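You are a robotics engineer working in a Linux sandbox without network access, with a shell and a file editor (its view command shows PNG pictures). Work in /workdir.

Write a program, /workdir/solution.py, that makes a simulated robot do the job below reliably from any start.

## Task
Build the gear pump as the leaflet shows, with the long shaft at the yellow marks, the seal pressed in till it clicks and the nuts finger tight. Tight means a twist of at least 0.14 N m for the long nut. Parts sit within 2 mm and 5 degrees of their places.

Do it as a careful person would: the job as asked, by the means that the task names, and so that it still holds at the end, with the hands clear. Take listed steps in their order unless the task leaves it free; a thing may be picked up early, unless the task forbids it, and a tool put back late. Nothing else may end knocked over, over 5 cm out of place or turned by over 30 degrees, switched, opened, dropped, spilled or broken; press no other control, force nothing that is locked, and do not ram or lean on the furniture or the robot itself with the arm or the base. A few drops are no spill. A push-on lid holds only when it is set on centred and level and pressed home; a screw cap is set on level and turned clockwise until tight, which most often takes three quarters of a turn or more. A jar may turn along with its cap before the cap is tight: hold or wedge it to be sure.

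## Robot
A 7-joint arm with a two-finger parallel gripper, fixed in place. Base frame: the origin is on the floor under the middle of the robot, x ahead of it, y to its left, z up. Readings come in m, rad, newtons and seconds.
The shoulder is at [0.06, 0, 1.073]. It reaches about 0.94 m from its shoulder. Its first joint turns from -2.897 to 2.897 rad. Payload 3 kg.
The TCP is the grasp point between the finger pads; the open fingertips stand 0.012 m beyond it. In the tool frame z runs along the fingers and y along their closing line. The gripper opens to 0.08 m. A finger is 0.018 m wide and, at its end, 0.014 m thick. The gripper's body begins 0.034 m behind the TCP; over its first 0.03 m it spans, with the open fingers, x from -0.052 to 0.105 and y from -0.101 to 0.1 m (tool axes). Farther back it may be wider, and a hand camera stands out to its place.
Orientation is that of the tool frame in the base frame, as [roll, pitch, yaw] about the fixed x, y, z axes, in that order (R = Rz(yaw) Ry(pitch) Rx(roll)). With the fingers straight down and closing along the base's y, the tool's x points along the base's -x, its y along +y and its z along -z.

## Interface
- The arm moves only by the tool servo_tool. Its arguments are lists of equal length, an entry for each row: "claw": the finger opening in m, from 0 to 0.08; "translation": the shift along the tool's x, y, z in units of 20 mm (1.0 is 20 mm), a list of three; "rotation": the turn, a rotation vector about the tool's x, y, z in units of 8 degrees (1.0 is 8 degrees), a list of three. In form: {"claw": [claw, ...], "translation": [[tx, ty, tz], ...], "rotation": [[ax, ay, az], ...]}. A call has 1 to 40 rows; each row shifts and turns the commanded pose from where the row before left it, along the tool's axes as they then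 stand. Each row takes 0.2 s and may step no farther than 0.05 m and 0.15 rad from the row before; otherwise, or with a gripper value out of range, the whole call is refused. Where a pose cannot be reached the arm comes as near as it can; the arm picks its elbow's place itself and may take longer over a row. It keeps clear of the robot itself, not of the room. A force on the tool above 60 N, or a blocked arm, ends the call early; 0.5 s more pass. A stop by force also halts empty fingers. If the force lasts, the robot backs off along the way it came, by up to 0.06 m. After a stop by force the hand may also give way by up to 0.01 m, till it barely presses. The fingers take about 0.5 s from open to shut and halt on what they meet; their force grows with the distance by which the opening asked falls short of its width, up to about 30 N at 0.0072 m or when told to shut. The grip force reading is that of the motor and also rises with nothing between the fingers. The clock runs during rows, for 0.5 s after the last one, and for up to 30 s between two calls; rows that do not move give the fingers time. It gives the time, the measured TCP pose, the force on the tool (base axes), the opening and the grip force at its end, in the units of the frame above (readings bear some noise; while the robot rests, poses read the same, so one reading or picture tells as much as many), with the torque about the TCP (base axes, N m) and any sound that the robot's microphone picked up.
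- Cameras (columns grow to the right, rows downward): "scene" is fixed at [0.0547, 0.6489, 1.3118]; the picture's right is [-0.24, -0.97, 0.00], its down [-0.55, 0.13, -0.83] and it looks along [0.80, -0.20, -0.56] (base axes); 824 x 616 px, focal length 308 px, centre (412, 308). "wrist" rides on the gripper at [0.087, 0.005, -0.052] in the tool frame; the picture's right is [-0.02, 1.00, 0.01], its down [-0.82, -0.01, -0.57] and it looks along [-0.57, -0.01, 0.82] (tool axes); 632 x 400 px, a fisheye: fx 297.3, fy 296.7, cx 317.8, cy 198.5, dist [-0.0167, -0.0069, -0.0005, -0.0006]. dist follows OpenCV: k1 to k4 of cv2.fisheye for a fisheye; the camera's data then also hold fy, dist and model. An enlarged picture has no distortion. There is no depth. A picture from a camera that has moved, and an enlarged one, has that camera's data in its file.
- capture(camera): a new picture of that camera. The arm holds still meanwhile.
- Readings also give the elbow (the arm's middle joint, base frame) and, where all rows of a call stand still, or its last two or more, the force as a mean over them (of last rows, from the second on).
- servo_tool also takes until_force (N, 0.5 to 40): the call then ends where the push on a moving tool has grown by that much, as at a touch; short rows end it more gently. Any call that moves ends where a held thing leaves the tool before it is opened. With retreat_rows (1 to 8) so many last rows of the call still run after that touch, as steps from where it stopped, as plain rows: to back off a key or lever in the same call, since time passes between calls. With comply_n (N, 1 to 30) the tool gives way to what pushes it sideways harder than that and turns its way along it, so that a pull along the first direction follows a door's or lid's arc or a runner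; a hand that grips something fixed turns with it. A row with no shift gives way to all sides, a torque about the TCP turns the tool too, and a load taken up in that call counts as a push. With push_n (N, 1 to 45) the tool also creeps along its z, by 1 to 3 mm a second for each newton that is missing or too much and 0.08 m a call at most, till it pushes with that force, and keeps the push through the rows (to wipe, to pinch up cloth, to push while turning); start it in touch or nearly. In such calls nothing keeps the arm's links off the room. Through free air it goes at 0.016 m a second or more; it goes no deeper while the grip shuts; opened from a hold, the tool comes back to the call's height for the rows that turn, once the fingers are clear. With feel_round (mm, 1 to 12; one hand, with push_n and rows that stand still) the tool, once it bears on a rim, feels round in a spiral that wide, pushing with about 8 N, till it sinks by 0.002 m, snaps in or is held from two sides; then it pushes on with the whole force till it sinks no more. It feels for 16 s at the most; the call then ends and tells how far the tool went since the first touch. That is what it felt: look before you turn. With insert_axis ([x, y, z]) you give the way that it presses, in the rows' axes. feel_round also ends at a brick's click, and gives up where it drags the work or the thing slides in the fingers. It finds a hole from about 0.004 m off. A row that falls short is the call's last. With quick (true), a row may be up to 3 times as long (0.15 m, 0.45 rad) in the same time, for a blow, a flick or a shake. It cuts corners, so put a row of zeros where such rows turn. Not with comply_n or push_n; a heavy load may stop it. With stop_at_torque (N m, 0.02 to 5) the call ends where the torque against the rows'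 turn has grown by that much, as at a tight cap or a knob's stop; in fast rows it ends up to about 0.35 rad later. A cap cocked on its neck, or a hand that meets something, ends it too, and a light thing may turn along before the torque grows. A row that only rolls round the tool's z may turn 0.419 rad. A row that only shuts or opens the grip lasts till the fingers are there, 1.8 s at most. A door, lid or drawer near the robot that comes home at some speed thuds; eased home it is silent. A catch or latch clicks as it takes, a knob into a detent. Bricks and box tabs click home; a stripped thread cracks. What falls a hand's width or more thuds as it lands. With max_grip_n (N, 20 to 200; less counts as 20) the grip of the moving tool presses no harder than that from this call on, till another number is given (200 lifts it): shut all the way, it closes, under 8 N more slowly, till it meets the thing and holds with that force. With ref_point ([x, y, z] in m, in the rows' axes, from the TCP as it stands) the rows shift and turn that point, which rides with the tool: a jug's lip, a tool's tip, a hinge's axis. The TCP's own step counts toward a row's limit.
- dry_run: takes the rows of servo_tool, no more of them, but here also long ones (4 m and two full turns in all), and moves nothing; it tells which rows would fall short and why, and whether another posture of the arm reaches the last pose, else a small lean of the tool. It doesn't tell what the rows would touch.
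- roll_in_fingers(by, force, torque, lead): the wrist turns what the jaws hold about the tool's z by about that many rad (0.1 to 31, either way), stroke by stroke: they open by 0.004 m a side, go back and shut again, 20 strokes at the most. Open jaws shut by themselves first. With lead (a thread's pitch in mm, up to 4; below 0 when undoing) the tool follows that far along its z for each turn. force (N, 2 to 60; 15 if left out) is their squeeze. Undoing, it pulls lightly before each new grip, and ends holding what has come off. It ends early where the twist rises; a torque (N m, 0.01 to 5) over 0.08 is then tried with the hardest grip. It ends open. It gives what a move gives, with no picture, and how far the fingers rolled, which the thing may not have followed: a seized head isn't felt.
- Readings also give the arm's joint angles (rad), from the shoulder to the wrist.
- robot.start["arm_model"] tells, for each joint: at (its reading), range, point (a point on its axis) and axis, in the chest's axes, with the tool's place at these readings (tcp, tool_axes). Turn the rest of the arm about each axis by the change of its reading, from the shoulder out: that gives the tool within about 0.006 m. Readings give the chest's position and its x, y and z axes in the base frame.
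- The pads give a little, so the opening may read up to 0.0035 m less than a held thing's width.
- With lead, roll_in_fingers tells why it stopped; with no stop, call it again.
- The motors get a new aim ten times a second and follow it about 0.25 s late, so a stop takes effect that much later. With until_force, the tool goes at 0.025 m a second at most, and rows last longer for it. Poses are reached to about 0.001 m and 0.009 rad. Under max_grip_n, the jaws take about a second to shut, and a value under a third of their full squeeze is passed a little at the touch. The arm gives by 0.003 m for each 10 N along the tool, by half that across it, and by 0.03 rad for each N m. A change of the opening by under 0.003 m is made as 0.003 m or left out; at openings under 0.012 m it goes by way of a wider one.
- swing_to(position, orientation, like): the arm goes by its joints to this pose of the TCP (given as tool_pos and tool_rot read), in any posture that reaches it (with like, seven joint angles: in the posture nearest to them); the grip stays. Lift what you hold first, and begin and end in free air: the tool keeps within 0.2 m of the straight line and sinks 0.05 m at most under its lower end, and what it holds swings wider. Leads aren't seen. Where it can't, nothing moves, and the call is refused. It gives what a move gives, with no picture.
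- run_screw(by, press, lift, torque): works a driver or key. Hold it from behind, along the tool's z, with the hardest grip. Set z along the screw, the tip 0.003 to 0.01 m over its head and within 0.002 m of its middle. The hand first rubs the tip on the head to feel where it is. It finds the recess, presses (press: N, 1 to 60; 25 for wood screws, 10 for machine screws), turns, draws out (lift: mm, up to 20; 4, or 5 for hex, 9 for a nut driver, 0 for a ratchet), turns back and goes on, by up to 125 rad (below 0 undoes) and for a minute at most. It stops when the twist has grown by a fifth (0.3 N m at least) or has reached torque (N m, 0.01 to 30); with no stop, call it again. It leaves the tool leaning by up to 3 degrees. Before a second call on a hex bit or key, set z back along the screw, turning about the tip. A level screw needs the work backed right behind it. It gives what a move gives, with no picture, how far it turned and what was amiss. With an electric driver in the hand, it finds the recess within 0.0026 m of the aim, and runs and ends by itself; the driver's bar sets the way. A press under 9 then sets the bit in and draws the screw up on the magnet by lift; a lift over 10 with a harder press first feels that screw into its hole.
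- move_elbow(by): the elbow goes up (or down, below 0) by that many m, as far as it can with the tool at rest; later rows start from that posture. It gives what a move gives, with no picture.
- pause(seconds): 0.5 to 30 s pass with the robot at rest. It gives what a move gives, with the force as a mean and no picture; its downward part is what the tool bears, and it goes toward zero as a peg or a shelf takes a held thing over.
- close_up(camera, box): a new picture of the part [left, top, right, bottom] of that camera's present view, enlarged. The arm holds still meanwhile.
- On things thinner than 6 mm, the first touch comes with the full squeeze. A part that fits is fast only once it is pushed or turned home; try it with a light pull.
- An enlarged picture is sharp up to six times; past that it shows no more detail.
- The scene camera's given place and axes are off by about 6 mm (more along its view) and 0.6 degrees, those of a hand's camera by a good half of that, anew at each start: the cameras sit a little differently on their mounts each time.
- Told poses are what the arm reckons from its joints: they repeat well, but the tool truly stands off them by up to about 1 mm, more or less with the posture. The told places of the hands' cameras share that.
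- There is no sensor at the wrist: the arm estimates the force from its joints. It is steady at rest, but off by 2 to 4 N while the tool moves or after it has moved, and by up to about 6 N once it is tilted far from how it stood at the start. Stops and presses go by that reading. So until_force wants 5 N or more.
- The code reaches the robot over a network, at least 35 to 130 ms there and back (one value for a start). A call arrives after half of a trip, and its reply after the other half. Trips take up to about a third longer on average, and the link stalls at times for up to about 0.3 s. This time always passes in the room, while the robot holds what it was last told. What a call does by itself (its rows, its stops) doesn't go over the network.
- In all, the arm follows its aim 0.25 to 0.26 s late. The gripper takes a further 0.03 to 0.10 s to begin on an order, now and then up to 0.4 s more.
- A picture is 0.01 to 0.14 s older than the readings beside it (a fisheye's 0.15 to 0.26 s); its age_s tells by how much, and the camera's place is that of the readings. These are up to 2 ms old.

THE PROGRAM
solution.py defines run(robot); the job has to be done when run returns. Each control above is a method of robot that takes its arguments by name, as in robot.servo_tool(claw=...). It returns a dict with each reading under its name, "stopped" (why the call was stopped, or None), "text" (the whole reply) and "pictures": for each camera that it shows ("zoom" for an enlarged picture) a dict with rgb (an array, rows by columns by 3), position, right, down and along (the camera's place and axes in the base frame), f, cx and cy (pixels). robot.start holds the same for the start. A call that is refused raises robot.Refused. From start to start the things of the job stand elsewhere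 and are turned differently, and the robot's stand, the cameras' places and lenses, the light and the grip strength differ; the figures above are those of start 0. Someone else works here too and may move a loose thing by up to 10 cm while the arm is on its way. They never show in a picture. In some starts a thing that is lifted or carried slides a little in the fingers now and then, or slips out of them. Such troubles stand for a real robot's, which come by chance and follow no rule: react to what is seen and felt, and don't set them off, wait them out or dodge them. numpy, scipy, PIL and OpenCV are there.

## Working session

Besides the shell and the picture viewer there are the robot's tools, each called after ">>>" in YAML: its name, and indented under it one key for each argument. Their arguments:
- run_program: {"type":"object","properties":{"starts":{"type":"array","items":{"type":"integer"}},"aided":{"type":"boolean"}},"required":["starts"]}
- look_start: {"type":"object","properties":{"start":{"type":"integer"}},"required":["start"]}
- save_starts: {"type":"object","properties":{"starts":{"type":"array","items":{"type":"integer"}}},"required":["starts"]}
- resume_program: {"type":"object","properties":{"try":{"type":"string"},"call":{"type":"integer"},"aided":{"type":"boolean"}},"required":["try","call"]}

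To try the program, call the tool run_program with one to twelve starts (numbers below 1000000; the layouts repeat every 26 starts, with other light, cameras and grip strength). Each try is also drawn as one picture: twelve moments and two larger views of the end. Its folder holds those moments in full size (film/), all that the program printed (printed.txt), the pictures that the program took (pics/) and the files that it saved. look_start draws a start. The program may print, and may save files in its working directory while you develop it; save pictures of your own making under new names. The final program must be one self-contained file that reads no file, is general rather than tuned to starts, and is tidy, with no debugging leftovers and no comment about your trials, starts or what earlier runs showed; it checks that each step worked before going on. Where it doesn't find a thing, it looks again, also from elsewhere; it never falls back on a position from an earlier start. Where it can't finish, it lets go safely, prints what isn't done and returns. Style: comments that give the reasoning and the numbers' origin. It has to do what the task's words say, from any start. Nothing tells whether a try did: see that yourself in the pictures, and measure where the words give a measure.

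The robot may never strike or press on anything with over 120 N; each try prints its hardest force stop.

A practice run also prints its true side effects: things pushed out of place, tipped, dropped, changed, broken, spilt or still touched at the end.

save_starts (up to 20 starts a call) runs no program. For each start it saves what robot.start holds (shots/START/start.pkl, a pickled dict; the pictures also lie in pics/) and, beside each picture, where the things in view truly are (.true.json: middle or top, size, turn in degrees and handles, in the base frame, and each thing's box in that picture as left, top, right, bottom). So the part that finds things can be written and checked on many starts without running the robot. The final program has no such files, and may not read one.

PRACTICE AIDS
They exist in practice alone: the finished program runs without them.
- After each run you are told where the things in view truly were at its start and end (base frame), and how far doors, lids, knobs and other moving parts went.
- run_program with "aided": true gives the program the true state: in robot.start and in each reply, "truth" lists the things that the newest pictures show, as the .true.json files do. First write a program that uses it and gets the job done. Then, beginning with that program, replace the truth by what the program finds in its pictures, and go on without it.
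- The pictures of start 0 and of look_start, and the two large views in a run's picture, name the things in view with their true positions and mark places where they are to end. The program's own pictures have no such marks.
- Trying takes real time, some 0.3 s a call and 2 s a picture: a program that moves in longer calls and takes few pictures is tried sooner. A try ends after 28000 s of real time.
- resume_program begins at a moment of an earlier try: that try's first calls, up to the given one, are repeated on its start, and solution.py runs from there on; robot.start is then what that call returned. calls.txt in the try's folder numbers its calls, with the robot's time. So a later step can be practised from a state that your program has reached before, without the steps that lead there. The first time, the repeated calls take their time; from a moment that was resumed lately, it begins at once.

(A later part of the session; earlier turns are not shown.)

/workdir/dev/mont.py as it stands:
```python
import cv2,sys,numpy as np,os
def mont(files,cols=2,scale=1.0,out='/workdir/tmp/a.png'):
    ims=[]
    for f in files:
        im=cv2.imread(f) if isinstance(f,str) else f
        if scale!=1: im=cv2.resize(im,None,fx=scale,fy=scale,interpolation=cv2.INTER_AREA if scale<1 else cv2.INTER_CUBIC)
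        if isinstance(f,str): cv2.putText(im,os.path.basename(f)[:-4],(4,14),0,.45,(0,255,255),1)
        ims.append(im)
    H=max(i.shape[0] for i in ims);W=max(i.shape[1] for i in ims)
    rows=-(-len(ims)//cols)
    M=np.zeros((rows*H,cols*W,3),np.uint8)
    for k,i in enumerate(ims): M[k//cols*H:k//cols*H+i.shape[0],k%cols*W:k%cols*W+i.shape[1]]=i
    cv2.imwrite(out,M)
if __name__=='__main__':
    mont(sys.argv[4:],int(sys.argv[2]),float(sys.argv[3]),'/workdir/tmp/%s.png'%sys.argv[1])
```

>>> run_program:
  starts: [234,235,236,238,242,243,244,246,247,255,256,258]
  aided: true

```text
start 234: the program ran to its end; ended at 1865 s after 899 calls; force stops 0; side effects: none; picture: runs/031_start234/film.png
truly, at the start (base frame, m): drive gear middle [0.784, 0.354, 0.79], turned -50.0 degrees; idler gear middle [0.821, 0.31, 0.779], turned -50.0 degrees; journal bush middle [0.694, 0.168, 0.757], turned -76.0 degrees; dowel pin middle [0.853, 0.239, 0.774], turned 159.0 degrees; side plate middle [0.572, 0.617, 0.76], turned -50.0 degrees; journal bush middle [0.642, 0.135, 0.757], turned -178.0 degrees; dowel pin middle [0.895, 0.221, 0.774], turned 91.0 degrees; side plate middle [0.483, 0.725, 0.76], turned -50.0 degrees; gear housing middle [0.374, 0.648, 0.76], turned -27.0 degrees; pump front cover middle [0.493, 0.434, 0.761], turned -61.0 degrees; thick washer middle [0.324, 0.611, 0.76], turned 121.0 degrees; thick washer middle [0.357, 0.572, 0.76], turned -68.0 degrees; thick washer middle [0.39, 0.533, 0.76], turned -56.0 degrees; thick washer middle [0.424, 0.493, 0.76], turned 108.0 degrees; shaft seal middle [0.782, 0.26, 0.755], turned 153.0 degrees; long nut middle [0.55, 0.26, 0.757], turned 144.0 degrees
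truly, at the end (base frame, m): drive gear middle [0.666, 0.485, 0.817], turned -51.0 degrees; side plate middle [0.674, 0.475, 0.794], turned -51.0 degrees; side plate middle [0.674, 0.474, 0.818], turned -51.0 degrees; gear housing middle [0.674, 0.475, 0.806], turned -51.0 degrees; pump front cover middle [0.674, 0.474, 0.831], turned -51.0 degrees; thick washer middle [0.687, 0.43, 0.844], turned 115.0 degrees; thick washer middle [0.633, 0.496, 0.844], turned -74.0 degrees; thick washer middle [0.715, 0.454, 0.844], turned -61.0 degrees; thick washer middle [0.663, 0.519, 0.844], turned 102.0 degrees; shaft seal middle [0.666, 0.485, 0.839], turned 146.0 degrees; long nut middle [0.662, 0.519, 0.853], turned -85.0 degrees; long nut middle [0.715, 0.454, 0.853], turned 93.0 degrees; long nut middle [0.633, 0.495, 0.853], turned -130.0 degrees; long nut middle [0.686, 0.43, 0.853], turned 156.0 degrees; gear pump board middle [0.607, 0.419, 0.755], turned -50.0 degrees; pump rear cover middle [0.674, 0.475, 0.802], turned -51.0 degrees
The pump is built.

start 235: the program ran to its end; ended at 1612 s after 847 calls; force stops 0; side effects: none; picture: runs/031_start235/film.png
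truly, at the start (base frame, m): drive gear middle [0.654, 0.39, 0.78], turned -39.0 degrees; idler gear middle [0.699, 0.353, 0.768], turned -39.0 degrees; journal bush middle [0.512, 0.273, 0.747], turned 86.0 degrees; dowel pin middle [0.744, 0.317, 0.764], turned 100.0 degrees; side plate middle [0.396, 0.608, 0.75], turned -39.0 degrees; journal bush middle [0.512, 0.354, 0.747], turned 27.0 degrees; dowel pin middle [0.788, 0.28, 0.764], turned 145.0 degrees; side plate middle [0.288, 0.696, 0.75], turned -39.0 degrees; gear housing middle [0.32, 0.36, 0.75], turned 66.0 degrees; pump front cover middle [0.146, 0.482, 0.751], turned 106.0 degrees; thick washer middle [0.152, 0.554, 0.75], turned -55.0 degrees; thick washer middle [0.192, 0.523, 0.75], turned -32.0 degrees; thick washer middle [0.233, 0.49, 0.75], turned 137.0 degrees; thick washer middle [0.273, 0.455, 0.75], turned 126.0 degrees; shaft seal middle [0.751, 0.202, 0.745], turned -22.0 degrees; long nut middle [0.521, 0.234, 0.747], turned 87.0 degrees
truly, at the end (base frame, m): drive gear middle [0.514, 0.495, 0.807], turned -40.0 degrees; side plate middle [0.525, 0.486, 0.784], turned -40.0 degrees; side plate middle [0.525, 0.486, 0.808], turned -40.0 degrees; gear housing middle [0.525, 0.486, 0.796], turned 140.0 degrees; pump front cover middle [0.524, 0.486, 0.821], turned -40.0 degrees; thick washer middle [0.544, 0.445, 0.833], turned -50.0 degrees; thick washer middle [0.48, 0.499, 0.833], turned -27.0 degrees; thick washer middle [0.569, 0.474, 0.833], turned 142.0 degrees; thick washer middle [0.504, 0.528, 0.833], turned 116.0 degrees; shaft seal middle [0.514, 0.495, 0.829], turned -17.0 degrees; long nut middle [0.505, 0.528, 0.842], turned 154.0 degrees; long nut middle [0.569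, 0.474, 0.842], turned -49.0 degrees; long nut middle [0.545, 0.445, 0.842], turned 158.0 degrees; long nut middle [0.48, 0.499, 0.842], turned 145.0 degrees; gear pump board middle [0.468, 0.42, 0.745], turned -39.0 degrees; pump rear cover middle [0.525, 0.486, 0.792], turned -40.0 degrees
The pump is built.

start 236: the program ran to its end; ended at 1781 s after 829 calls; force stops 0; side effects: none; picture: runs/031_start236/film.png
truly, at the start (base frame, m): drive gear middle [0.758, 0.246, 0.786], turned -41.0 degrees; idler gear middle [0.8, 0.209, 0.775], turned -41.0 degrees; journal bush middle [0.703, 0.011, 0.753], turned 153.0 degrees; dowel pin middle [0.842, 0.172, 0.77], turned -120.0 degrees; side plate middle [0.515, 0.467, 0.757], turned -41.0 degrees; journal bush middle [0.55, 0.231, 0.753], turned -50.0 degrees; dowel pin middle [0.884, 0.135, 0.77], turned 16.0 degrees; side plate middle [0.414, 0.557, 0.757], turned -41.0 degrees; gear housing middle [0.428, 0.217, 0.757], turned -24.0 degrees; pump front cover middle [0.316, 0.582, 0.756], turned 54.0 degrees; thick washer middle [0.278, 0.425, 0.757], turned 126.0 degrees; thick washer middle [0.316, 0.391, 0.757], turned -26.0 degrees; thick washer middle [0.352, 0.358, 0.757], turned 148.0 degrees; thick washer middle [0.391, 0.324, 0.757], turned -42.0 degrees; shaft seal middle [0.817, 0.043, 0.752], turned 172.0 degrees; long nut middle [0.621, 0.158, 0.754], turned 174.0 degrees
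truly, at the end (base frame, m): drive gear middle [0.624, 0.354, 0.812], turned -41.0 degrees; side plate middle [0.634, 0.345, 0.789], turned -41.0 degrees; side plate middle [0.634, 0.345, 0.813], turned -41.0 degrees; gear housing middle [0.634, 0.345, 0.801], turned -41.0 degrees; pump front cover middle [0.634, 0.345, 0.825], turned -41.0 degrees; thick washer middle [0.652, 0.305, 0.838], turned 130.0 degrees; thick washer middle [0.592, 0.358, 0.838], turned -22.0 degrees; thick washer middle [0.616, 0.386, 0.838], turned 152.0 degrees; thick washer middle [0.677, 0.332, 0.838], turned -40.0 degrees; shaft seal middle [0.624, 0.354, 0.833], turned 176.0 degrees; long nut middle [0.615, 0.386, 0.847], turned 123.0 degrees; long nut middle [0.653, 0.305, 0.847], turned 44.0 degrees; long nut middle [0.677, 0.333, 0.847], turned 154.0 degrees; long nut middle [0.591, 0.358, 0.847], turned -14.0 degrees; gear pump board middle [0.578, 0.282, 0.752], turned -41.0 degrees; pump rear cover middle [0.634, 0.345, 0.798], turned -41.0 degrees
The pump is built.

start 238: the program ran to its end; ended at 2110 s after 922 calls; force stops 0; side effects: none; picture: runs/031_start238/film.png
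truly, at the start (base frame, m): drive gear middle [0.828, 0.257, 0.792], turned -51.0 degrees; idler gear middle [0.833, 0.129, 0.779], turned 176.0 degrees; journal bush middle [0.537, 0.357, 0.759], turned -163.0 degrees; dowel pin middle [0.879, 0.156, 0.776], turned 114.0 degrees; side plate middle [0.622, 0.519, 0.763], turned -51.0 degrees; journal bush middle [0.721, 0.176, 0.759], turned 94.0 degrees; dowel pin middle [0.936, 0.123, 0.776], turned -121.0 degrees; side plate middle [0.536, 0.627, 0.763], turned -51.0 degrees; gear housing middle [0.456, 0.521, 0.763], turned -61.0 degrees; pump front cover middle [0.314, 0.542, 0.764], turned 148.0 degrees; thick washer middle [0.377, 0.517, 0.763], turned -51.0 degrees; thick washer middle [0.407, 0.477, 0.763], turned 126.0 degrees; thick washer middle [0.443, 0.438, 0.763], turned -61.0 degrees; thick washer middle [0.474, 0.396, 0.763], turned 112.0 degrees; shaft seal middle [0.879, 0.079, 0.758], turned -126.0 degrees; long nut middle [0.751, 0.211, 0.76], turned 147.0 degrees
truly, at the end (base frame, m): drive gear middle [0.711, 0.387, 0.819], turned -51.0 degrees; side plate middle [0.72, 0.377, 0.796], turned -51.0 degrees; side plate middle [0.719, 0.377, 0.82], turned -51.0 degrees; gear housing middle [0.72, 0.377, 0.808], turned -51.0 degrees; pump front cover middle [0.719, 0.377, 0.832], turned -51.0 degrees; thick washer middle [0.731, 0.333, 0.845], turned -58.0 degrees; thick washer middle [0.68, 0.398, 0.845], turned 118.0 degrees; thick washer middle [0.76, 0.357, 0.845], turned -67.0 degrees; thick washer middle [0.708, 0.421, 0.845], turned 105.0 degrees; shaft seal middle [0.711, 0.387, 0.84], turned -133.0 degrees; long nut middle [0.76, 0.356, 0.854], turned -115.0 degrees; long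 nut middle [0.731, 0.333, 0.854], turned 139.0 degrees; long nut middle [0.708, 0.421, 0.854], turned -113.0 degrees; long nut middle [0.679, 0.397, 0.854], turned -35.0 degrees; gear pump board middle [0.654, 0.323, 0.758], turned -51.0 degrees; pump rear cover middle [0.72, 0.377, 0.804], turned -51.0 degrees
The pump is built.

start 242: the program ran to its end; ended at 577 s after 527 calls; force stops 0; side effects: none; picture: runs/031_start242/film.png
truly, at the start (base frame, m): drive gear middle [0.844, 0.209, 0.78], turned -52.0 degrees; idler gear middle [0.877, 0.167, 0.769], turned -52.0 degrees; journal bush middle [0.655, 0.086, 0.749], turned -169.0 degrees; dowel pin middle [0.911, 0.124, 0.765], turned -107.0 degrees; side plate middle [0.652, 0.463, 0.752], turned -52.0 degrees; journal bush middle [0.612, 0.272, 0.749], turned 58.0 degrees; dowel pin middle [0.918, 0.084, 0.765], turned -44.0 degrees; side plate middle [0.57, 0.566, 0.752], turned -52.0 degrees; gear housing middle [0.589, 0.149, 0.752], turned 158.0 degrees; pump front cover middle [0.329, 0.501, 0.75], turned -144.0 degrees; thick washer middle [0.417, 0.463, 0.752], turned -44.0 degrees; thick washer middle [0.448, 0.427, 0.752], turned -60.0 degrees; thick washer middle [0.476, 0.388, 0.752], turned 126.0 degrees; thick washer middle [0.507, 0.348, 0.752], turned -54.0 degrees; shaft seal middle [0.845, 0.009, 0.747], turned -141.0 degrees; long nut middle [0.671, 0.132, 0.749], turned 133.0 degrees
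truly, at the end (base frame, m): drive gear middle [0.844, 0.209, 0.78], turned -52.0 degrees; idler gear middle [0.877, 0.167, 0.769], turned -52.0 degrees; journal bush middle [0.736, 0.336, 0.775], turned 109.0 degrees; dowel pin middle [0.76, 0.338, 0.791], turned -143.0 degrees; side plate middle [0.652, 0.463, 0.752], turned -52.0 degrees; journal bush middle [0.752, 0.316, 0.775], turned -128.0 degrees; dowel pin middle [0.918, 0.084, 0.765], turned -44.0 degrees; side plate middle [0.57, 0.566, 0.752], turned -52.0 degrees; gear housing middle [0.589, 0.149, 0.752], turned 158.0 degrees; pump front cover middle [0.329, 0.501, 0.75], turned -144.0 degrees; thick washer middle [0.417, 0.463, 0.752], turned -44.0 degrees; thick washer middle [0.448, 0.427, 0.752], turned -60.0 degrees; thick washer middle [0.476, 0.388, 0.752], turned 126.0 degrees; thick washer middle [0.507, 0.348, 0.752], turned -54.0 degrees; shaft seal middle [0.845, 0.009, 0.747], turned -141.0 degrees; long nut middle [0.671, 0.132, 0.749], turned 133.0 degrees
dowel: the fingers find no room at the dowel; trying again
dowel: the fingers find no room at the dowel; trying again
dowel: the fingers find no room at the dowel; trying again
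dowel: the fingers find no room at the dowel; trying again
dowel: the fingers find no room at the dowel; trying again
dowel: the fingers find no room at the dowel; trying again
dowel: the fingers find no room at the dowel; trying again
dowel: the fingers find no room at the dowel; trying again
dowel: the fingers find no room at the dowel; trying again
dowel: the fingers find no room at the dowel; trying again
dowel: the fingers find no room at the dowel; trying again
dowel: the fingers find no room at the dowel; trying again
Not finished: the dowel could not be fitted. Still to be fitted: dowel, side plate, housing, drive gear, idler gear, side plate, cover, seal, washer, washer, washer, washer, nut, nut, nut, nut.

start 243: the program ran to its end; ended at 1485 s after 882 calls; force stops 0; side effects: none; picture: runs/031_start243/film.png
truly, at the start (base frame, m): drive gear middle [0.724, 0.432, 0.781], turned -42.0 degrees; idler gear middle [0.767, 0.394, 0.77], turned -42.0 degrees; journal bush middle [0.785, 0.28, 0.748], turned 99.0 degrees; dowel pin middle [0.787, 0.349, 0.765], turned 132.0 degrees; side plate middle [0.477, 0.66, 0.751], turned -42.0 degrees; journal bush middle [0.514, 0.426, 0.748], turned 35.0 degrees; dowel pin middle [0.853, 0.317, 0.765], turned 33.0 degrees; side plate middle [0.373, 0.752, 0.751], turned -42.0 degrees; gear housing middle [0.413, 0.577, 0.751], turned -46.0 degrees; pump front cover middle [0.375, 0.413, 0.752], turned -98.0 degrees; thick washer middle [0.232, 0.619, 0.751], turned 152.0 degrees; thick washer middle [0.271, 0.583, 0.751], turned -26.0 degrees; thick washer middle [0.309, 0.548, 0.751], turned 111.0 degrees; thick washer middle [0.349, 0.515, 0.751], turned -26.0 degrees; shaft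 seal middle [0.739, 0.293, 0.746], turned 74.0 degrees; long nut middle [0.587, 0.247, 0.748], turned -88.0 degrees
truly, at the end (base frame, m): drive gear middle [0.587, 0.543, 0.808], turned -43.0 degrees; side plate middle [0.597, 0.534, 0.785], turned -42.0 degrees; side plate middle [0.597, 0.535, 0.809], turned -42.0 degrees; gear housing middle [0.597, 0.534, 0.797], turned -42.0 degrees; pump front cover middle [0.597, 0.535, 0.822], turned -42.0 degrees; thick washer middle [0.615, 0.493, 0.834], turned 154.0 degrees; thick washer middle [0.553, 0.549, 0.834], turned -24.0 degrees; thick washer middle [0.64, 0.521, 0.834], turned 108.0 degrees; thick washer middle [0.578, 0.577, 0.834], turned -23.0 degrees; shaft seal middle [0.587, 0.544, 0.83], turned 77.0 degrees; long nut middle [0.579, 0.577, 0.843], turned -166.0 degrees; long nut middle [0.641, 0.521, 0.843], turned -46.0 degrees; long nut middle [0.616, 0.493, 0.843], turned 72.0 degrees; long nut middle [0.554, 0.549, 0.843], turned 59.0 degrees; gear pump board middle [0.54, 0.47, 0.747], turned -42.0 degrees; pump rear cover middle [0.597, 0.535, 0.793], turned -42.0 degrees
The pump is built.

start 244: the program ran to its end; ended at 1472 s after 950 calls; force stops 0; side effects: none; picture: runs/031_start244/film.png
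truly, at the start (base frame, m): drive gear middle [0.785, 0.301, 0.79], turned -52.0 degrees; idler gear middle [0.82, 0.257, 0.779], turned -52.0 degrees; journal bush middle [0.431, 0.383, 0.757], turned 159.0 degrees; dowel pin middle [0.855, 0.212, 0.774], turned -52.0 degrees; side plate middle [0.585, 0.564, 0.761], turned -52.0 degrees; dowel pin middle [0.879, 0.146, 0.774], turned 49.0 degrees; side plate middle [0.501, 0.671, 0.761], turned -52.0 degrees; gear housing middle [0.297, 0.592, 0.761], turned 65.0 degrees; pump front cover middle [0.52, 0.282, 0.762], turned -162.0 degrees; thick washer middle [0.342, 0.565, 0.761], turned 116.0 degrees; thick washer middle [0.375, 0.526, 0.761], turned -59.0 degrees; thick washer middle [0.404, 0.486, 0.761], turned -68.0 degrees; thick washer middle [0.435, 0.446, 0.761], turned 126.0 degrees; shaft seal middle [0.895, 0.097, 0.756], turned 108.0 degrees; long nut middle [0.686, 0.097, 0.758], turned 131.0 degrees
truly, at the end (base frame, m): drive gear middle [0.672, 0.432, 0.816], turned -51.0 degrees; side plate middle [0.68, 0.422, 0.794], turned -52.0 degrees; side plate middle [0.68, 0.422, 0.817], turned -52.0 degrees; gear housing middle [0.68, 0.422, 0.805], turned 128.0 degrees; pump front cover middle [0.68, 0.422, 0.83], turned -52.0 degrees; thick washer middle [0.691, 0.378, 0.842], turned 109.0 degrees; thick washer middle [0.64, 0.443, 0.842], turned -66.0 degrees; thick washer middle [0.72, 0.401, 0.842], turned -74.0 degrees; thick washer middle [0.669, 0.466, 0.842], turned 122.0 degrees; shaft seal middle [0.672, 0.432, 0.838], turned 98.0 degrees; long nut middle [0.669, 0.465, 0.851], turned -92.0 degrees; long nut middle [0.691, 0.378, 0.851], turned -28.0 degrees; long nut middle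 [0.72, 0.401, 0.851], turned 86.0 degrees; long nut middle [0.64, 0.442, 0.851], turned -170.0 degrees; gear pump board middle [0.614, 0.369, 0.756], turned -52.0 degrees; pump rear cover middle [0.68, 0.422, 0.802], turned -52.0 degrees
bush: a move through free air ended early (stopped in row 6: the force on the tool changed by as much as was asked; the commanded pose now lies on the row's line, as far along as the tool got); trying again
side plate: the side plate slipped out of the fingers; trying again
side plate: the side plate slipped out of the fingers; trying again
The pump is built.

start 246: the program ran to its end; ended at 588 s after 490 calls; force stops 0; side effects: none; picture: runs/031_start246/film.png
truly, at the start (base frame, m): drive gear middle [0.779, 0.16, 0.787], turned -50.0 degrees; idler gear middle [0.814, 0.118, 0.777], turned -50.0 degrees; journal bush middle [0.572, 0.237, 0.756], turned -123.0 degrees; side plate middle [0.58, 0.407, 0.759], turned -50.0 degrees; dowel pin middle [0.89, 0.011, 0.772], turned -77.0 degrees; side plate middle [0.496, 0.509, 0.759], turned -50.0 degrees; gear housing middle [0.583, 0.123, 0.759], turned -2.0 degrees; pump front cover middle [0.361, 0.484, 0.76], turned -143.0 degrees; thick washer middle [0.346, 0.401, 0.759], turned -52.0 degrees; thick washer middle [0.378, 0.365, 0.759], turned 121.0 degrees; thick washer middle [0.407, 0.327, 0.759], turned 148.0 degrees; thick washer middle [0.44, 0.291, 0.759], turned 119.0 degrees; shaft seal middle [0.799, -0.043, 0.754], turned -115.0 degrees; long nut middle [0.609, 0.009, 0.756], turned -159.0 degrees; long nut middle [0.742, 0.034, 0.756], turned 133.0 degrees; long nut middle [0.685, -0.029, 0.756], turned 4.0 degrees
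truly, at the end (base frame, m): drive gear middle [0.779, 0.16, 0.787], turned -50.0 degrees; idler gear middle [0.814, 0.118, 0.777], turned -50.0 degrees; journal bush middle [0.668, 0.283, 0.782], turned 172.0 degrees; dowel pin middle [0.849, 0.076, 0.772], turned 70.0 degrees; side plate middle [0.58, 0.407, 0.759], turned -50.0 degrees; journal bush middle [0.873, 0.092, 0.756], turned -43.0 degrees; dowel pin middle [0.89, 0.011, 0.772], turned -77.0 degrees; side plate middle [0.496, 0.509, 0.759], turned -50.0 degrees; gear housing middle [0.583, 0.123, 0.759], turned -2.0 degrees; pump front cover middle [0.361, 0.484, 0.76], turned -143.0 degrees; thick washer middle [0.346, 0.401, 0.759], turned -52.0 degrees; thick washer middle [0.378, 0.365, 0.759], turned 121.0 degrees; thick washer middle [0.407, 0.327, 0.759], turned 148.0 degrees; thick washer middle [0.44, 0.291, 0.759], turned 119.0 degrees; shaft seal middle [0.799, -0.043, 0.754], turned -115.0 degrees; long nut middle [0.609, 0.009, 0.756], turned -159.0 degrees
bush: the bush is not where it was; trying again
bush: the bush is not where it was; trying again
bush: the bush is not where it was; trying again
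bush: the bush is not where it was; trying again
bush: the bush is not where it was; trying again
bush: the bush is not where it was; trying again
bush: the bush is not where it was; trying again
bush: the bush is not where it was; trying again
bush: the bush is not where it was; trying again
bush: the bush is not where it was; trying again
bush: the bush is not where it was; trying again
bush: the bush is not where it was; trying again
Not finished: the bush could not be fitted. Still to be fitted: bush, dowel, dowel, side plate, housing, drive gear, idler gear, side plate, cover, seal, washer, washer, washer, washer, nut, nut, nut, nut.

start 247: the program ran to its end; ended at 2615 s after 1100 calls; force stops 0; side effects: none; picture: runs/031_start247/film.png
truly, at the start (base frame, m): drive gear middle [0.684, 0.349, 0.787], turned -43.0 degrees; idler gear middle [0.727, 0.31, 0.776], turned -43.0 degrees; journal bush middle [0.719, 0.045, 0.754], turned -61.0 degrees; dowel pin middle [0.769, 0.271, 0.771], turned -101.0 degrees; side plate middle [0.44, 0.582, 0.757], turned -43.0 degrees; journal bush middle [0.831, 0.252, 0.754], turned -171.0 degrees; side plate middle [0.338, 0.677, 0.757], turned -43.0 degrees; gear housing middle [0.443, 0.286, 0.757], turned 113.0 degrees; pump front cover middle [0.187, 0.47, 0.758], turned 118.0 degrees; thick washer middle [0.193, 0.545, 0.757], turned 135.0 degrees; thick washer middle [0.231, 0.51, 0.757], turned -46.0 degrees; thick washer middle [0.271, 0.474, 0.757], turned -29.0 degrees; thick washer middle [0.308, 0.44, 0.757], turned 144.0 degrees; shaft seal middle [0.786, 0.182, 0.752], turned -150.0 degrees; long nut middle [0.587, 0.221, 0.754], turned -41.0 degrees; long nut middle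 [0.562, 0.163, 0.754], turned -131.0 degrees
truly, at the end (base frame, m): drive gear middle [0.549, 0.465, 0.814], turned -43.0 degrees; side plate middle [0.559, 0.456, 0.791], turned -43.0 degrees; side plate middle [0.559, 0.456, 0.815], turned -43.0 degrees; gear housing middle [0.559, 0.456, 0.803], turned 137.0 degrees; pump front cover middle [0.559, 0.456, 0.828], turned -43.0 degrees; thick washer middle [0.576, 0.414, 0.841], turned 135.0 degrees; thick washer middle [0.516, 0.472, 0.841], turned -45.0 degrees; thick washer middle [0.602, 0.442, 0.841], turned -30.0 degrees; thick washer middle [0.542, 0.499, 0.841], turned 140.0 degrees; shaft seal middle [0.549, 0.465, 0.836], turned -148.0 degrees; long nut middle [0.603, 0.441, 0.85], turned -89.0 degrees; long nut middle [0.542, 0.498, 0.85], turned -143.0 degrees; long nut middle [0.577, 0.413, 0.85], turned 103.0 degrees; long nut middle [0.516, 0.471, 0.85], turned -143.0 degrees; gear pump board middle [0.501, 0.391, 0.753], turned -43.0 degrees; pump rear cover middle [0.559, 0.456, 0.799], turned -43.0 degrees
bush: the bush is not where it was; trying again
bush: the bush is not where it was; trying again
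bush: the bush is not where it was; trying again
bush: the bush is not where it was; trying again
The pump is built.

start 255: the program ran to its end; ended at 1980 s after 884 calls; force stops 0; side effects: none; picture: runs/031_start255/film.png
truly, at the start (base frame, m): drive gear middle [0.753, 0.31, 0.79], turned -48.0 degrees; idler gear middle [0.79, 0.269, 0.779], turned -48.0 degrees; journal bush middle [0.625, 0.104, 0.758], turned -149.0 degrees; dowel pin middle [0.827, 0.228, 0.775], turned 1.0 degrees; side plate middle [0.544, 0.553, 0.761], turned -48.0 degrees; journal bush middle [0.562, 0.269, 0.758], turned 107.0 degrees; side plate middle [0.456, 0.653, 0.761], turned -48.0 degrees; gear housing middle [0.469, 0.299, 0.761], turned 166.0 degrees; pump front cover middle [0.382, 0.548, 0.762], turned -44.0 degrees; thick washer middle [0.307, 0.539, 0.761], turned 118.0 degrees; thick washer middle [0.34, 0.504, 0.761], turned 129.0 degrees; thick washer middle [0.373, 0.465, 0.761], turned 115.0 degrees; thick washer middle [0.405, 0.429, 0.761], turned -64.0 degrees; shaft seal middle [0.83, 0.079, 0.757], turned 55.0 degrees; long nut middle [0.613, 0.183, 0.758], turned 73.0 degrees; long nut middle [0.716, 0.149, 0.758], turned -4.0 degrees
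truly, at the end (base frame, m): drive gear middle [0.635, 0.428, 0.816], turned -51.0 degrees; side plate middle [0.643, 0.418, 0.794], turned -49.0 degrees; side plate middle [0.644, 0.419, 0.816], turned -48.0 degrees; gear housing middle [0.644, 0.418, 0.805], turned 132.0 degrees; pump front cover middle [0.644, 0.419, 0.829], turned -49.0 degrees; thick washer middle [0.656, 0.377, 0.841], turned 116.0 degrees; thick washer middle [0.604, 0.437, 0.841], turned 124.0 degrees; thick washer middle [0.683, 0.4, 0.841], turned 111.0 degrees; thick washer middle [0.631, 0.46, 0.841], turned -68.0 degrees; shaft seal middle [0.635, 0.428, 0.836], turned 52.0 degrees; long nut middle [0.631, 0.46, 0.849], turned -147.0 degrees; long nut middle [0.604, 0.436, 0.849], turned 162.0 degrees; long nut middle [0.684, 0.4, 0.849], turned -29.0 degrees; long nut middle [0.656, 0.376, 0.849], turned 152.0 degrees; gear pump board middle [0.583, 0.366, 0.757], turned -48.0 degrees; pump rear cover middle [0.644, 0.418, 0.801], turned -49.0 degrees
The pump is built.

start 256: the program ran to its end; ended at 1549 s after 934 calls; force stops 0; side effects: none; picture: runs/031_start256/film.png
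truly, at the start (base frame, m): drive gear middle [0.799, 0.14, 0.787], turned -50.0 degrees; idler gear middle [0.711, 0.041, 0.774], turned 171.0 degrees; journal bush middle [0.567, 0.083, 0.754], turned 178.0 degrees; dowel pin middle [0.872, 0.052, 0.771], turned 157.0 degrees; side plate middle [0.587, 0.402, 0.757], turned -50.0 degrees; journal bush middle [0.707, 0.124, 0.754], turned 72.0 degrees; dowel pin middle [0.919, 0.025, 0.771], turned 158.0 degrees; side plate middle [0.498, 0.509, 0.757], turned -50.0 degrees; gear housing middle [0.565, 0.243, 0.757], turned 131.0 degrees; pump front cover middle [0.319, 0.329, 0.758], turned 139.0 degrees; thick washer middle [0.34, 0.396, 0.757], turned -49.0 degrees; thick washer middle [0.374, 0.355, 0.757], turned -39.0 degrees; thick washer middle [0.405, 0.317, 0.757], turned 118.0 degrees; thick washer middle [0.439, 0.278, 0.757], turned -71.0 degrees; shaft seal middle [0.835, -0.098, 0.752], turned 6.0 degrees; long nut middle [0.607, 0.043, 0.754], turned 47.0 degrees
truly, at the end (base frame, m): drive gear middle [0.682, 0.27, 0.814], turned -50.0 degrees; side plate middle [0.69, 0.259, 0.791], turned -51.0 degrees; side plate middle [0.691, 0.26, 0.815], turned -50.0 degrees; gear housing middle [0.69, 0.259, 0.803], turned 130.0 degrees; pump front cover middle [0.691, 0.259, 0.828], turned -50.0 degrees; thick washer middle [0.702, 0.216, 0.841], turned -55.0 degrees; thick washer middle [0.65, 0.279, 0.841], turned -44.0 degrees; thick washer middle [0.679, 0.304, 0.841], turned 113.0 degrees; thick washer middle [0.731, 0.239, 0.841], turned -86.0 degrees; shaft seal middle [0.682, 0.269, 0.836], turned 4.0 degrees; long nut middle [0.678, 0.304, 0.85], turned 24.0 degrees; long nut middle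 [0.702, 0.215, 0.85], turned 90.0 degrees; long nut middle [0.732, 0.239, 0.85], turned -168.0 degrees; long nut middle [0.649, 0.28, 0.85], turned 73.0 degrees; gear pump board middle [0.622, 0.204, 0.753], turned -50.0 degrees; pump rear cover middle [0.69, 0.26, 0.799], turned -50.0 degrees
bush: the bush is not where it was; trying again
dowel: the dowel is not where it was; trying again
The pump is built.

start 258: the program ran to its end; ended at 1335 s after 865 calls; force stops 0; side effects: none; picture: runs/031_start258/film.png
truly, at the start (base frame, m): drive gear middle [0.682, 0.319, 0.789], turned -47.0 degrees; idler gear middle [0.719, 0.279, 0.778], turned -47.0 degrees; journal bush middle [0.335, 0.361, 0.758], turned 25.0 degrees; side plate middle [0.473, 0.554, 0.761], turned -47.0 degrees; journal bush middle [0.709, 0.002, 0.75], turned 40.0 degrees; dowel pin middle [0.808, 0.187, 0.774], turned 57.0 degrees; side plate middle [0.385, 0.65, 0.761], turned -47.0 degrees; gear housing middle [0.458, 0.347, 0.761], turned 60.0 degrees; pump front cover middle [0.348, 0.299, 0.759], turned 24.0 degrees; thick washer middle [0.242, 0.538, 0.761], turned -51.0 degrees; thick washer middle [0.275, 0.501, 0.761], turned -36.0 degrees; thick washer middle [0.306, 0.467, 0.761], turned -58.0 degrees; thick washer middle [0.34, 0.431, 0.761], turned -46.0 degrees; shaft seal middle [0.742, 0.193, 0.756], turned -136.0 degrees; long nut middle [0.475, 0.172, 0.75], turned -43.0 degrees; long nut middle [0.559, 0.142, 0.758], turned 78.0 degrees
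truly, at the end (base frame, m): drive gear middle [0.567, 0.436, 0.814], turned -47.0 degrees; side plate middle [0.576, 0.427, 0.792], turned -48.0 degrees; side plate middle [0.576, 0.427, 0.814], turned -47.0 degrees; gear housing middle [0.576, 0.427, 0.803], turned 132.0 degrees; pump front cover middle [0.575, 0.427, 0.827], turned -47.0 degrees; thick washer middle [0.589, 0.386, 0.839], turned -53.0 degrees; thick washer middle [0.537, 0.444, 0.839], turned -68.0 degrees; thick washer middle [0.615, 0.41, 0.839], turned -61.0 degrees; thick washer middle [0.563, 0.467, 0.839], turned -33.0 degrees; shaft seal middle [0.567, 0.436, 0.834], turned -109.0 degrees; long nut middle [0.536, 0.443, 0.847], turned -18.0 degrees; long nut middle [0.562, 0.467, 0.847], turned 169.0 degrees; long nut middle [0.615, 0.41, 0.847], turned -140.0 degrees; long nut middle [0.589, 0.386, 0.847], turned 172.0 degrees; gear pump board middle [0.515, 0.371, 0.756], turned -48.0 degrees; pump rear cover middle [0.576, 0.427, 0.8], turned -47.0 degrees
The pump is built.
```

```bash
cd /workdir
for r in 234 235 236 238 243 244 247 255 256 258; do echo == $r $(dev/lg 031_start$r | tail -1); dev/lg 031_start$r | grep TORQUE | sed -E 's/^[0-9|]+ TORQUE //; s/0\.([0-9][0-9])/.\1/g' | cut -c1-330; done
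```

```text
== 234 899|1865|9922 END
1 grip 31.8 -.05 -.04/12.4 2:.10/12.4 4:.24/12.6 6:.19/12.8 9:.19/13.0 11:.24/13.1 -.03 nut turned 1.3 deg jig True 0.1 deg 
1 grip 32.0 .05 -.01/12.4 2:.26/12.4 4:.30/12.6 6:.22/12.8 9:.16/13.1 11:.18/13.1 13:.17/13.3 16:.12/13.7 18:.11/13.7 20:.03/13.9 23:.03/14.0 25:.07/14.0 27:.05/14.0 29:.05/14.0 32:.02/14.0 -.06 nut turned 1.7 deg jig True -0.0 deg 
-1 grip 32.3 -.03 -.04/12.4 -2:-.19/12.4 -4:-.21/12.4 -6:-.22/12.4 -9:-.24/12.4 -11:-.15/12.4 -14:-.11/12.4 -16:-.18/12.4 -18:-.11/12.4 -20:-.06/12.4 -23:-.12/12.4 -.03 nut turned -20.7 deg jig True -0.1 deg 
== 235 847|1612|7212 END
1 grip 66.4 .24 .28/12.1 1:.40/12.1 4:.52/12.1 6:.49/12.1 8:.63/12.1 11:.71/12.1 .20 nut turned 7.9 deg jig True 0.0 deg 
1 grip 66.0 .19 .22/12.1 1:.54/12.1 3:.80/12.1 6:.59/12.3 8:.72/12.3 10:.70/12.3 13:.59/12.3 15:.72/12.3 17:.47/12.5 19:.55/12.8 22:.52/13.0 24:.41/13.2 26:.41/13.2 29:.35/13.4 31:.44/13.6 .01 nut turned 12.2 deg jig True 0.1 deg 
-1 grip 66.5 .14 .18/12.1 -2:-.26/12.1 -4:-.38/12.1 -6:-.39/12.3 -9:-.37/12.3 -11:-.32/12.3 -13:-.44/12.3 -15:-.27/12.3 -18:-.18/12.3 -20:-.13/12.3 -22:-.13/12.3 .15 nut turned -18.9 deg jig True 0.0 deg 
== 236 829|1781|9111 END
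1 grip 45.8 .19 .14/11.8 2:.28/11.8 4:.41/11.8 6:.31/12.2 8:.40/12.2 11:.49/12.2 .22 nut turned 7.6 deg jig True 0.0 deg 
1 grip 45.8 .04 .02/11.8 1:.14/11.8 4:.23/12.2 6:.35/12.2 8:.22/12.2 11:.38/12.2 13:.25/12.5 15:.36/12.5 17:.26/12.8 20:.24/13.1 22:.28/13.1 25:.16/13.1 27:.12/13.4 29:.15/13.4 31:.32/13.4 .12 nut turned 6.4 deg jig True 0.0 deg 
-1 grip 45.9 -.03 .02/11.8 -2:-.27/11.8 -4:-.43/12.2 -7:-.43/12.2 -9:-.35/12.2 -11:-.33/12.2 -13:-.37/12.2 -16:-.39/12.2 -18:-.31/12.2 -20:-.27/12.2 -22:-.36/12.2 -.29 nut turned -19.9 deg jig True -0.1 deg 
== 238 922|2110|10266 END
1 grip 32.2 -.27 -.29/12.4 2:-.05/12.4 4:.04/12.4 6:.06/12.7 8:.08/12.7 11:.18/13.0 -.03 nut turned 0.9 deg jig True 0.0 deg 
1 grip 32.1 .00 .00/12.4 2:.21/12.4 4:.30/12.7 6:.26/12.7 8:.17/13.0 11:.20/13.3 13:.16/13.3 16:.05/13.6 18:.12/13.6 20:.04/13.9 22:.10/13.9 25:.01/13.9 27:.04/13.9 30:.09/13.9 32:.05/13.9 .07 nut turned 1.6 deg jig True 0.0 deg 
-1 grip 31.9 -.12 -.16/12.4 -2:-.32/12.4 -4:-.29/12.4 -7:-.31/12.4 -9:-.21/12.4 -11:-.27/12.4 -14:-.27/12.4 -16:-.26/12.4 -18:-.22/12.4 -21:-.30/12.4 -23:-.29/12.4 -.26 nut turned -20.8 deg jig True 0.0 deg 
== 243 881|1485|6528 END
1 grip 55.8 .27 .26/12.2 1:.60/12.2 4:.65/12.2 6:.69/12.2 8:.64/12.2 11:.74/12.2 .11 nut turned 7.5 deg jig False 0.0 deg 
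1 grip 56.2 .20 .18/12.2 2:.54/12.2 4:.57/12.2 6:.67/12.2 8:.45/12.2 11:.62/12.2 13:.61/12.2 15:.55/12.5 17:.63/12.7 20:.61/13.0 22:.43/13.0 24:.48/13.3 27:.37/13.5 29:.55/13.5 32:.38/13.5 .09 nut turned 10.9 deg jig True 0.3 deg 
-1 grip 55.7 .01 -.03/12.2 -1:-.35/12.2 -4:-.19/12.2 -6:-.46/12.2 -8:-.29/12.2 -11:-.30/12.2 -13:-.29/12.2 -15:-.31/12.2 -18:-.12/12.2 -20:-.23/12.2 -22:-.19/12.2 .19 nut turned -19.5 deg jig True 0.0 deg 
== 244 950|1472|6088 END
1 grip 60.6 .42 .38/12.0 2:.37/12.0 4:.32/12.0 6:.38/12.0 8:.57/12.0 10:.51/12.0 .23 nut turned 9.8 deg jig True -0.1 deg 
1 grip 59.8 .14 .23/12.0 1:.35/12.0 4:.66/12.0 6:.63/12.0 8:.58/12.0 11:.57/12.0 13:.48/12.0 15:.65/12.0 18:.66/12.0 20:.54/12.0 22:.71/12.0 24:.92/12.0 26:.76/12.0 29:.75/12.0 31:.89/12.0 .27 nut turned 26.1 deg jig True 0.0 deg 
-1 grip 60.0 .19 .31/12.0 -1:-.27/12.0 -4:-.40/12.0 -6:-.10/12.0 -8:-.25/12.0 -11:-.28/12.0 -13:-.32/12.0 -15:-.18/12.0 -18:-.13/12.0 -20:-.23/12.0 -23:-.33/12.0 .07 nut turned -19.0 deg jig True 0.0 deg 
== 247 1100|2615|13861 END
1 grip 50.7 .15 .11/12.5 2:.49/12.5 4:.56/12.5 6:.56/12.5 8:.60/12.5 11:.58/12.5 .08 nut turned 7.2 deg jig True 0.4 deg 
1 grip 50.8 .22 .23/12.2 2:.54/12.2 4:.64/12.5 6:.52/12.5 9:.56/12.8 11:.60/13.1 13:.57/13.1 16:.53/13.4 18:.47/13.4 20:.38/13.4 22:.33/13.8 25:.32/13.8 27:.34/13.8 30:.35/13.8 32:.31/13.8 .19 nut turned 2.6 deg jig True 0.0 deg 
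-1 grip 51.3 .29 .34/12.2 -2:.07/12.2 -4:-.06/12.2 -6:-.05/12.2 -9:-.02/12.2 -11:-.07/12.2 -13:-.06/12.2 -16:-.05/12.2 -18:-.13/12.2 -20:-.05/12.2 -23:-.03/12.2 .28 nut turned -19.3 deg jig True 0.0 deg 
== 255 884|1980|10750 END
1 grip 38.0 .21 .21/11.7 2:.36/11.8 4:.41/11.8 6:.40/11.8 9:.49/11.8 11:.40/12.2 .09 nut turned 4.6 deg jig True 0.1 deg 
1 grip 38.1 .35 .34/11.7 2:.53/11.8 4:.54/11.8 6:.47/12.0 9:.25/12.2 11:.36/12.5 14:.25/12.6 16:.22/12.8 18:.27/13.0 20:.27/13.0 23:.26/13.1 25:.30/13.1 27:.22/13.3 30:.33/13.3 32:.30/13.3 .20 nut turned 1.6 deg jig True -0.0 deg 
-1 grip 38.0 .27 .23/11.7 -2:-.05/11.8 -4:-.10/11.8 -7:-.07/11.8 -9:-.21/11.8 -11:-.08/11.8 -13:-.10/11.8 -16:-.18/11.8 -18:-.16/11.8 -21:-.17/11.8 -23:-.13/11.8 -.02 nut turned -20.4 deg jig True -0.0 deg 
== 256 934|1549|5944 END
1 grip 49.0 .08 .10/12.2 2:.33/12.2 4:.30/12.2 6:.22/12.2 9:.35/12.2 11:.44/12.2 .09 nut turned 9.3 deg jig True -0.0 deg 
1 grip 49.2 .06 .00/12.2 1:.37/12.2 4:.37/12.2 6:.26/12.2 8:.39/12.3 11:.42/12.3 13:.40/12.3 15:.26/12.3 17:.25/12.3 20:.35/12.3 22:.40/12.4 24:.47/12.4 27:.42/12.5 29:.46/12.6 31:.37/12.9 .00 nut turned 21.3 deg jig True 0.0 deg 
-1 grip 49.1 -.01 -.03/12.2 -2:-.33/12.2 -4:-.28/12.3 -6:-.25/12.3 -9:-.34/12.3 -11:-.41/12.3 -13:-.28/12.3 -16:-.32/12.3 -18:-.33/12.3 -20:-.33/12.3 -22:-.23/12.3 .03 nut turned -19.5 deg jig True 0.1 deg 
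== 258 863|1335|6270 END
1 grip 33.6 .04 .05/11.6 2:.24/11.6 4:.28/11.6 6:.29/11.6 8:.48/11.6 11:.35/11.6 .17 nut turned 9.3 deg jig True 0.0 deg 
1 grip 33.9 -.01 .03/11.6 2:.32/11.6 4:.31/11.6 6:.29/11.6 9:.33/11.6 11:.23/11.6 13:.37/11.6 15:.48/11.6 17:.42/11.9 20:.42/12.2 22:.44/12.2 25:.52/12.5 27:.31/12.5 29:.40/12.8 31:.42/12.8 .08 nut turned 13.0 deg jig True -0.0 deg 
-1 grip 34.2 .10 .20/11.6 -1:-.37/11.6 -4:-.25/11.6 -6:-.57/11.6 -8:-.25/11.6 -11:-.21/11.6 -13:-.33/11.6 -15:-.21/11.6 -18:-.26/11.6 -20:-.20/11.6 -22:-.04/11.6 .00 nut turned -20.2 deg jig True -0.0 deg 
```

```bash
cd /workdir && dev/lg 031_start246 | awk '/STEP 1 /{f=1} f' | grep -v stock | head -14 | cut -c1-140; dev/lg 031_start247 | awk '/STEP 1 /{f=1} /STEP 2 /{f=0} f' | grep -v stock | cut -c1-140 | tail -16; python3 dev/mont.py a 3 0.66 $(ls runs/031_start246/d*bush*.jpg | tail -3) $(ls runs/031_start247/d*bush*.jpg | sed -n '7p;8p;11p')
```

```text
97|142|340 STEP 1 bush
97|142|341 pick [264 33.6 -33.7]
102|153|350 see bush 0.41 d [1.3 -1 0.1][0 0 0] J [265.6 34 -33.6]
102|153|350 PRINT bush: the bush is not where it was; trying again
133|180|392 pick [263.8 33.4 -33.4]
137|193|403 see bush 0.40 d [1.7 -1.1 0.2][0 0 0] J [265.7 34 -33.2]
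137|193|403 PRINT bush: the bush is not where it was; trying again
168|220|443 pick [263.6 33.4 -33.1]
172|233|452 see bush 0.41 d [2.4 -0.6 -0.8][0 0 0] J [265.6 34.9 -33.8]
172|233|452 PRINT bush: the bush is not where it was; trying again
203|255|490 pick [264 33.6 -33.6]
207|269|500 see bush 0.40 d [1.3 -1 0.4][0 0 0] J [265.6 34 -33.2]
207|269|500 PRINT bush: the bush is not where it was; trying again
238|295|543 pick [263.6 33.6 -33.5]
193|221|426 pick [336.5 36.2 -35]
197|234|436 see bush 0.40 d [-0.5 -0.3 0][0 0 0] J [336.3 35.6 -35]
197|234|436 PRINT bush: the bush is not where it was; trying again
228|255|470 pick [336.3 36 -35.4]
232|269|481 see bush 0.42 d [-0.4 -0.2 0.3][0 0 0] J [336.2 35.6 -35.2]
232|269|481 PRINT bush: the bush is not where it was; trying again
263|290|517 pick [336.6 36.1 -35.2]
267|303|528 see bush 0.42 d [-0.7 -0.1 -0][0 0 0] J [336.2 35.5 -35.2]
269|305|530 see bush 0.41 d [-0 -0.4 0.1][0 0 0] J [336.4 35.2 -35]
274|312|543 see bush 0.63 d [-0.2 -0.3 0.1][0 0 0] J [336.6 35.3 -3.2]
274|312|543 held [5.9 -0.1 12.3] [-150 -0 -989] w 16.6 50.9
278|320|554 jig 0.64 [0.2 -0.2 0.3][0 0 0]
279|320|555 see bush 0.56 d [-0.2 -0.2 0.1][0 0 0] J [13.6 0.1 22.9]
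279|320|555 see bush 0.56 d [-0.2 -0.2 0.1][0 0 0] J [13.6 0.1 22.9]
284|326|574 press [9.2 -0.1 13.9] left 0.2 6.2/0 3.0/0 0.2/0 0.2/0
288|330|581 see bush 0.80 d [0.3 0.4 -0.2][0 0 0] J [13 -0 -7.7]
```

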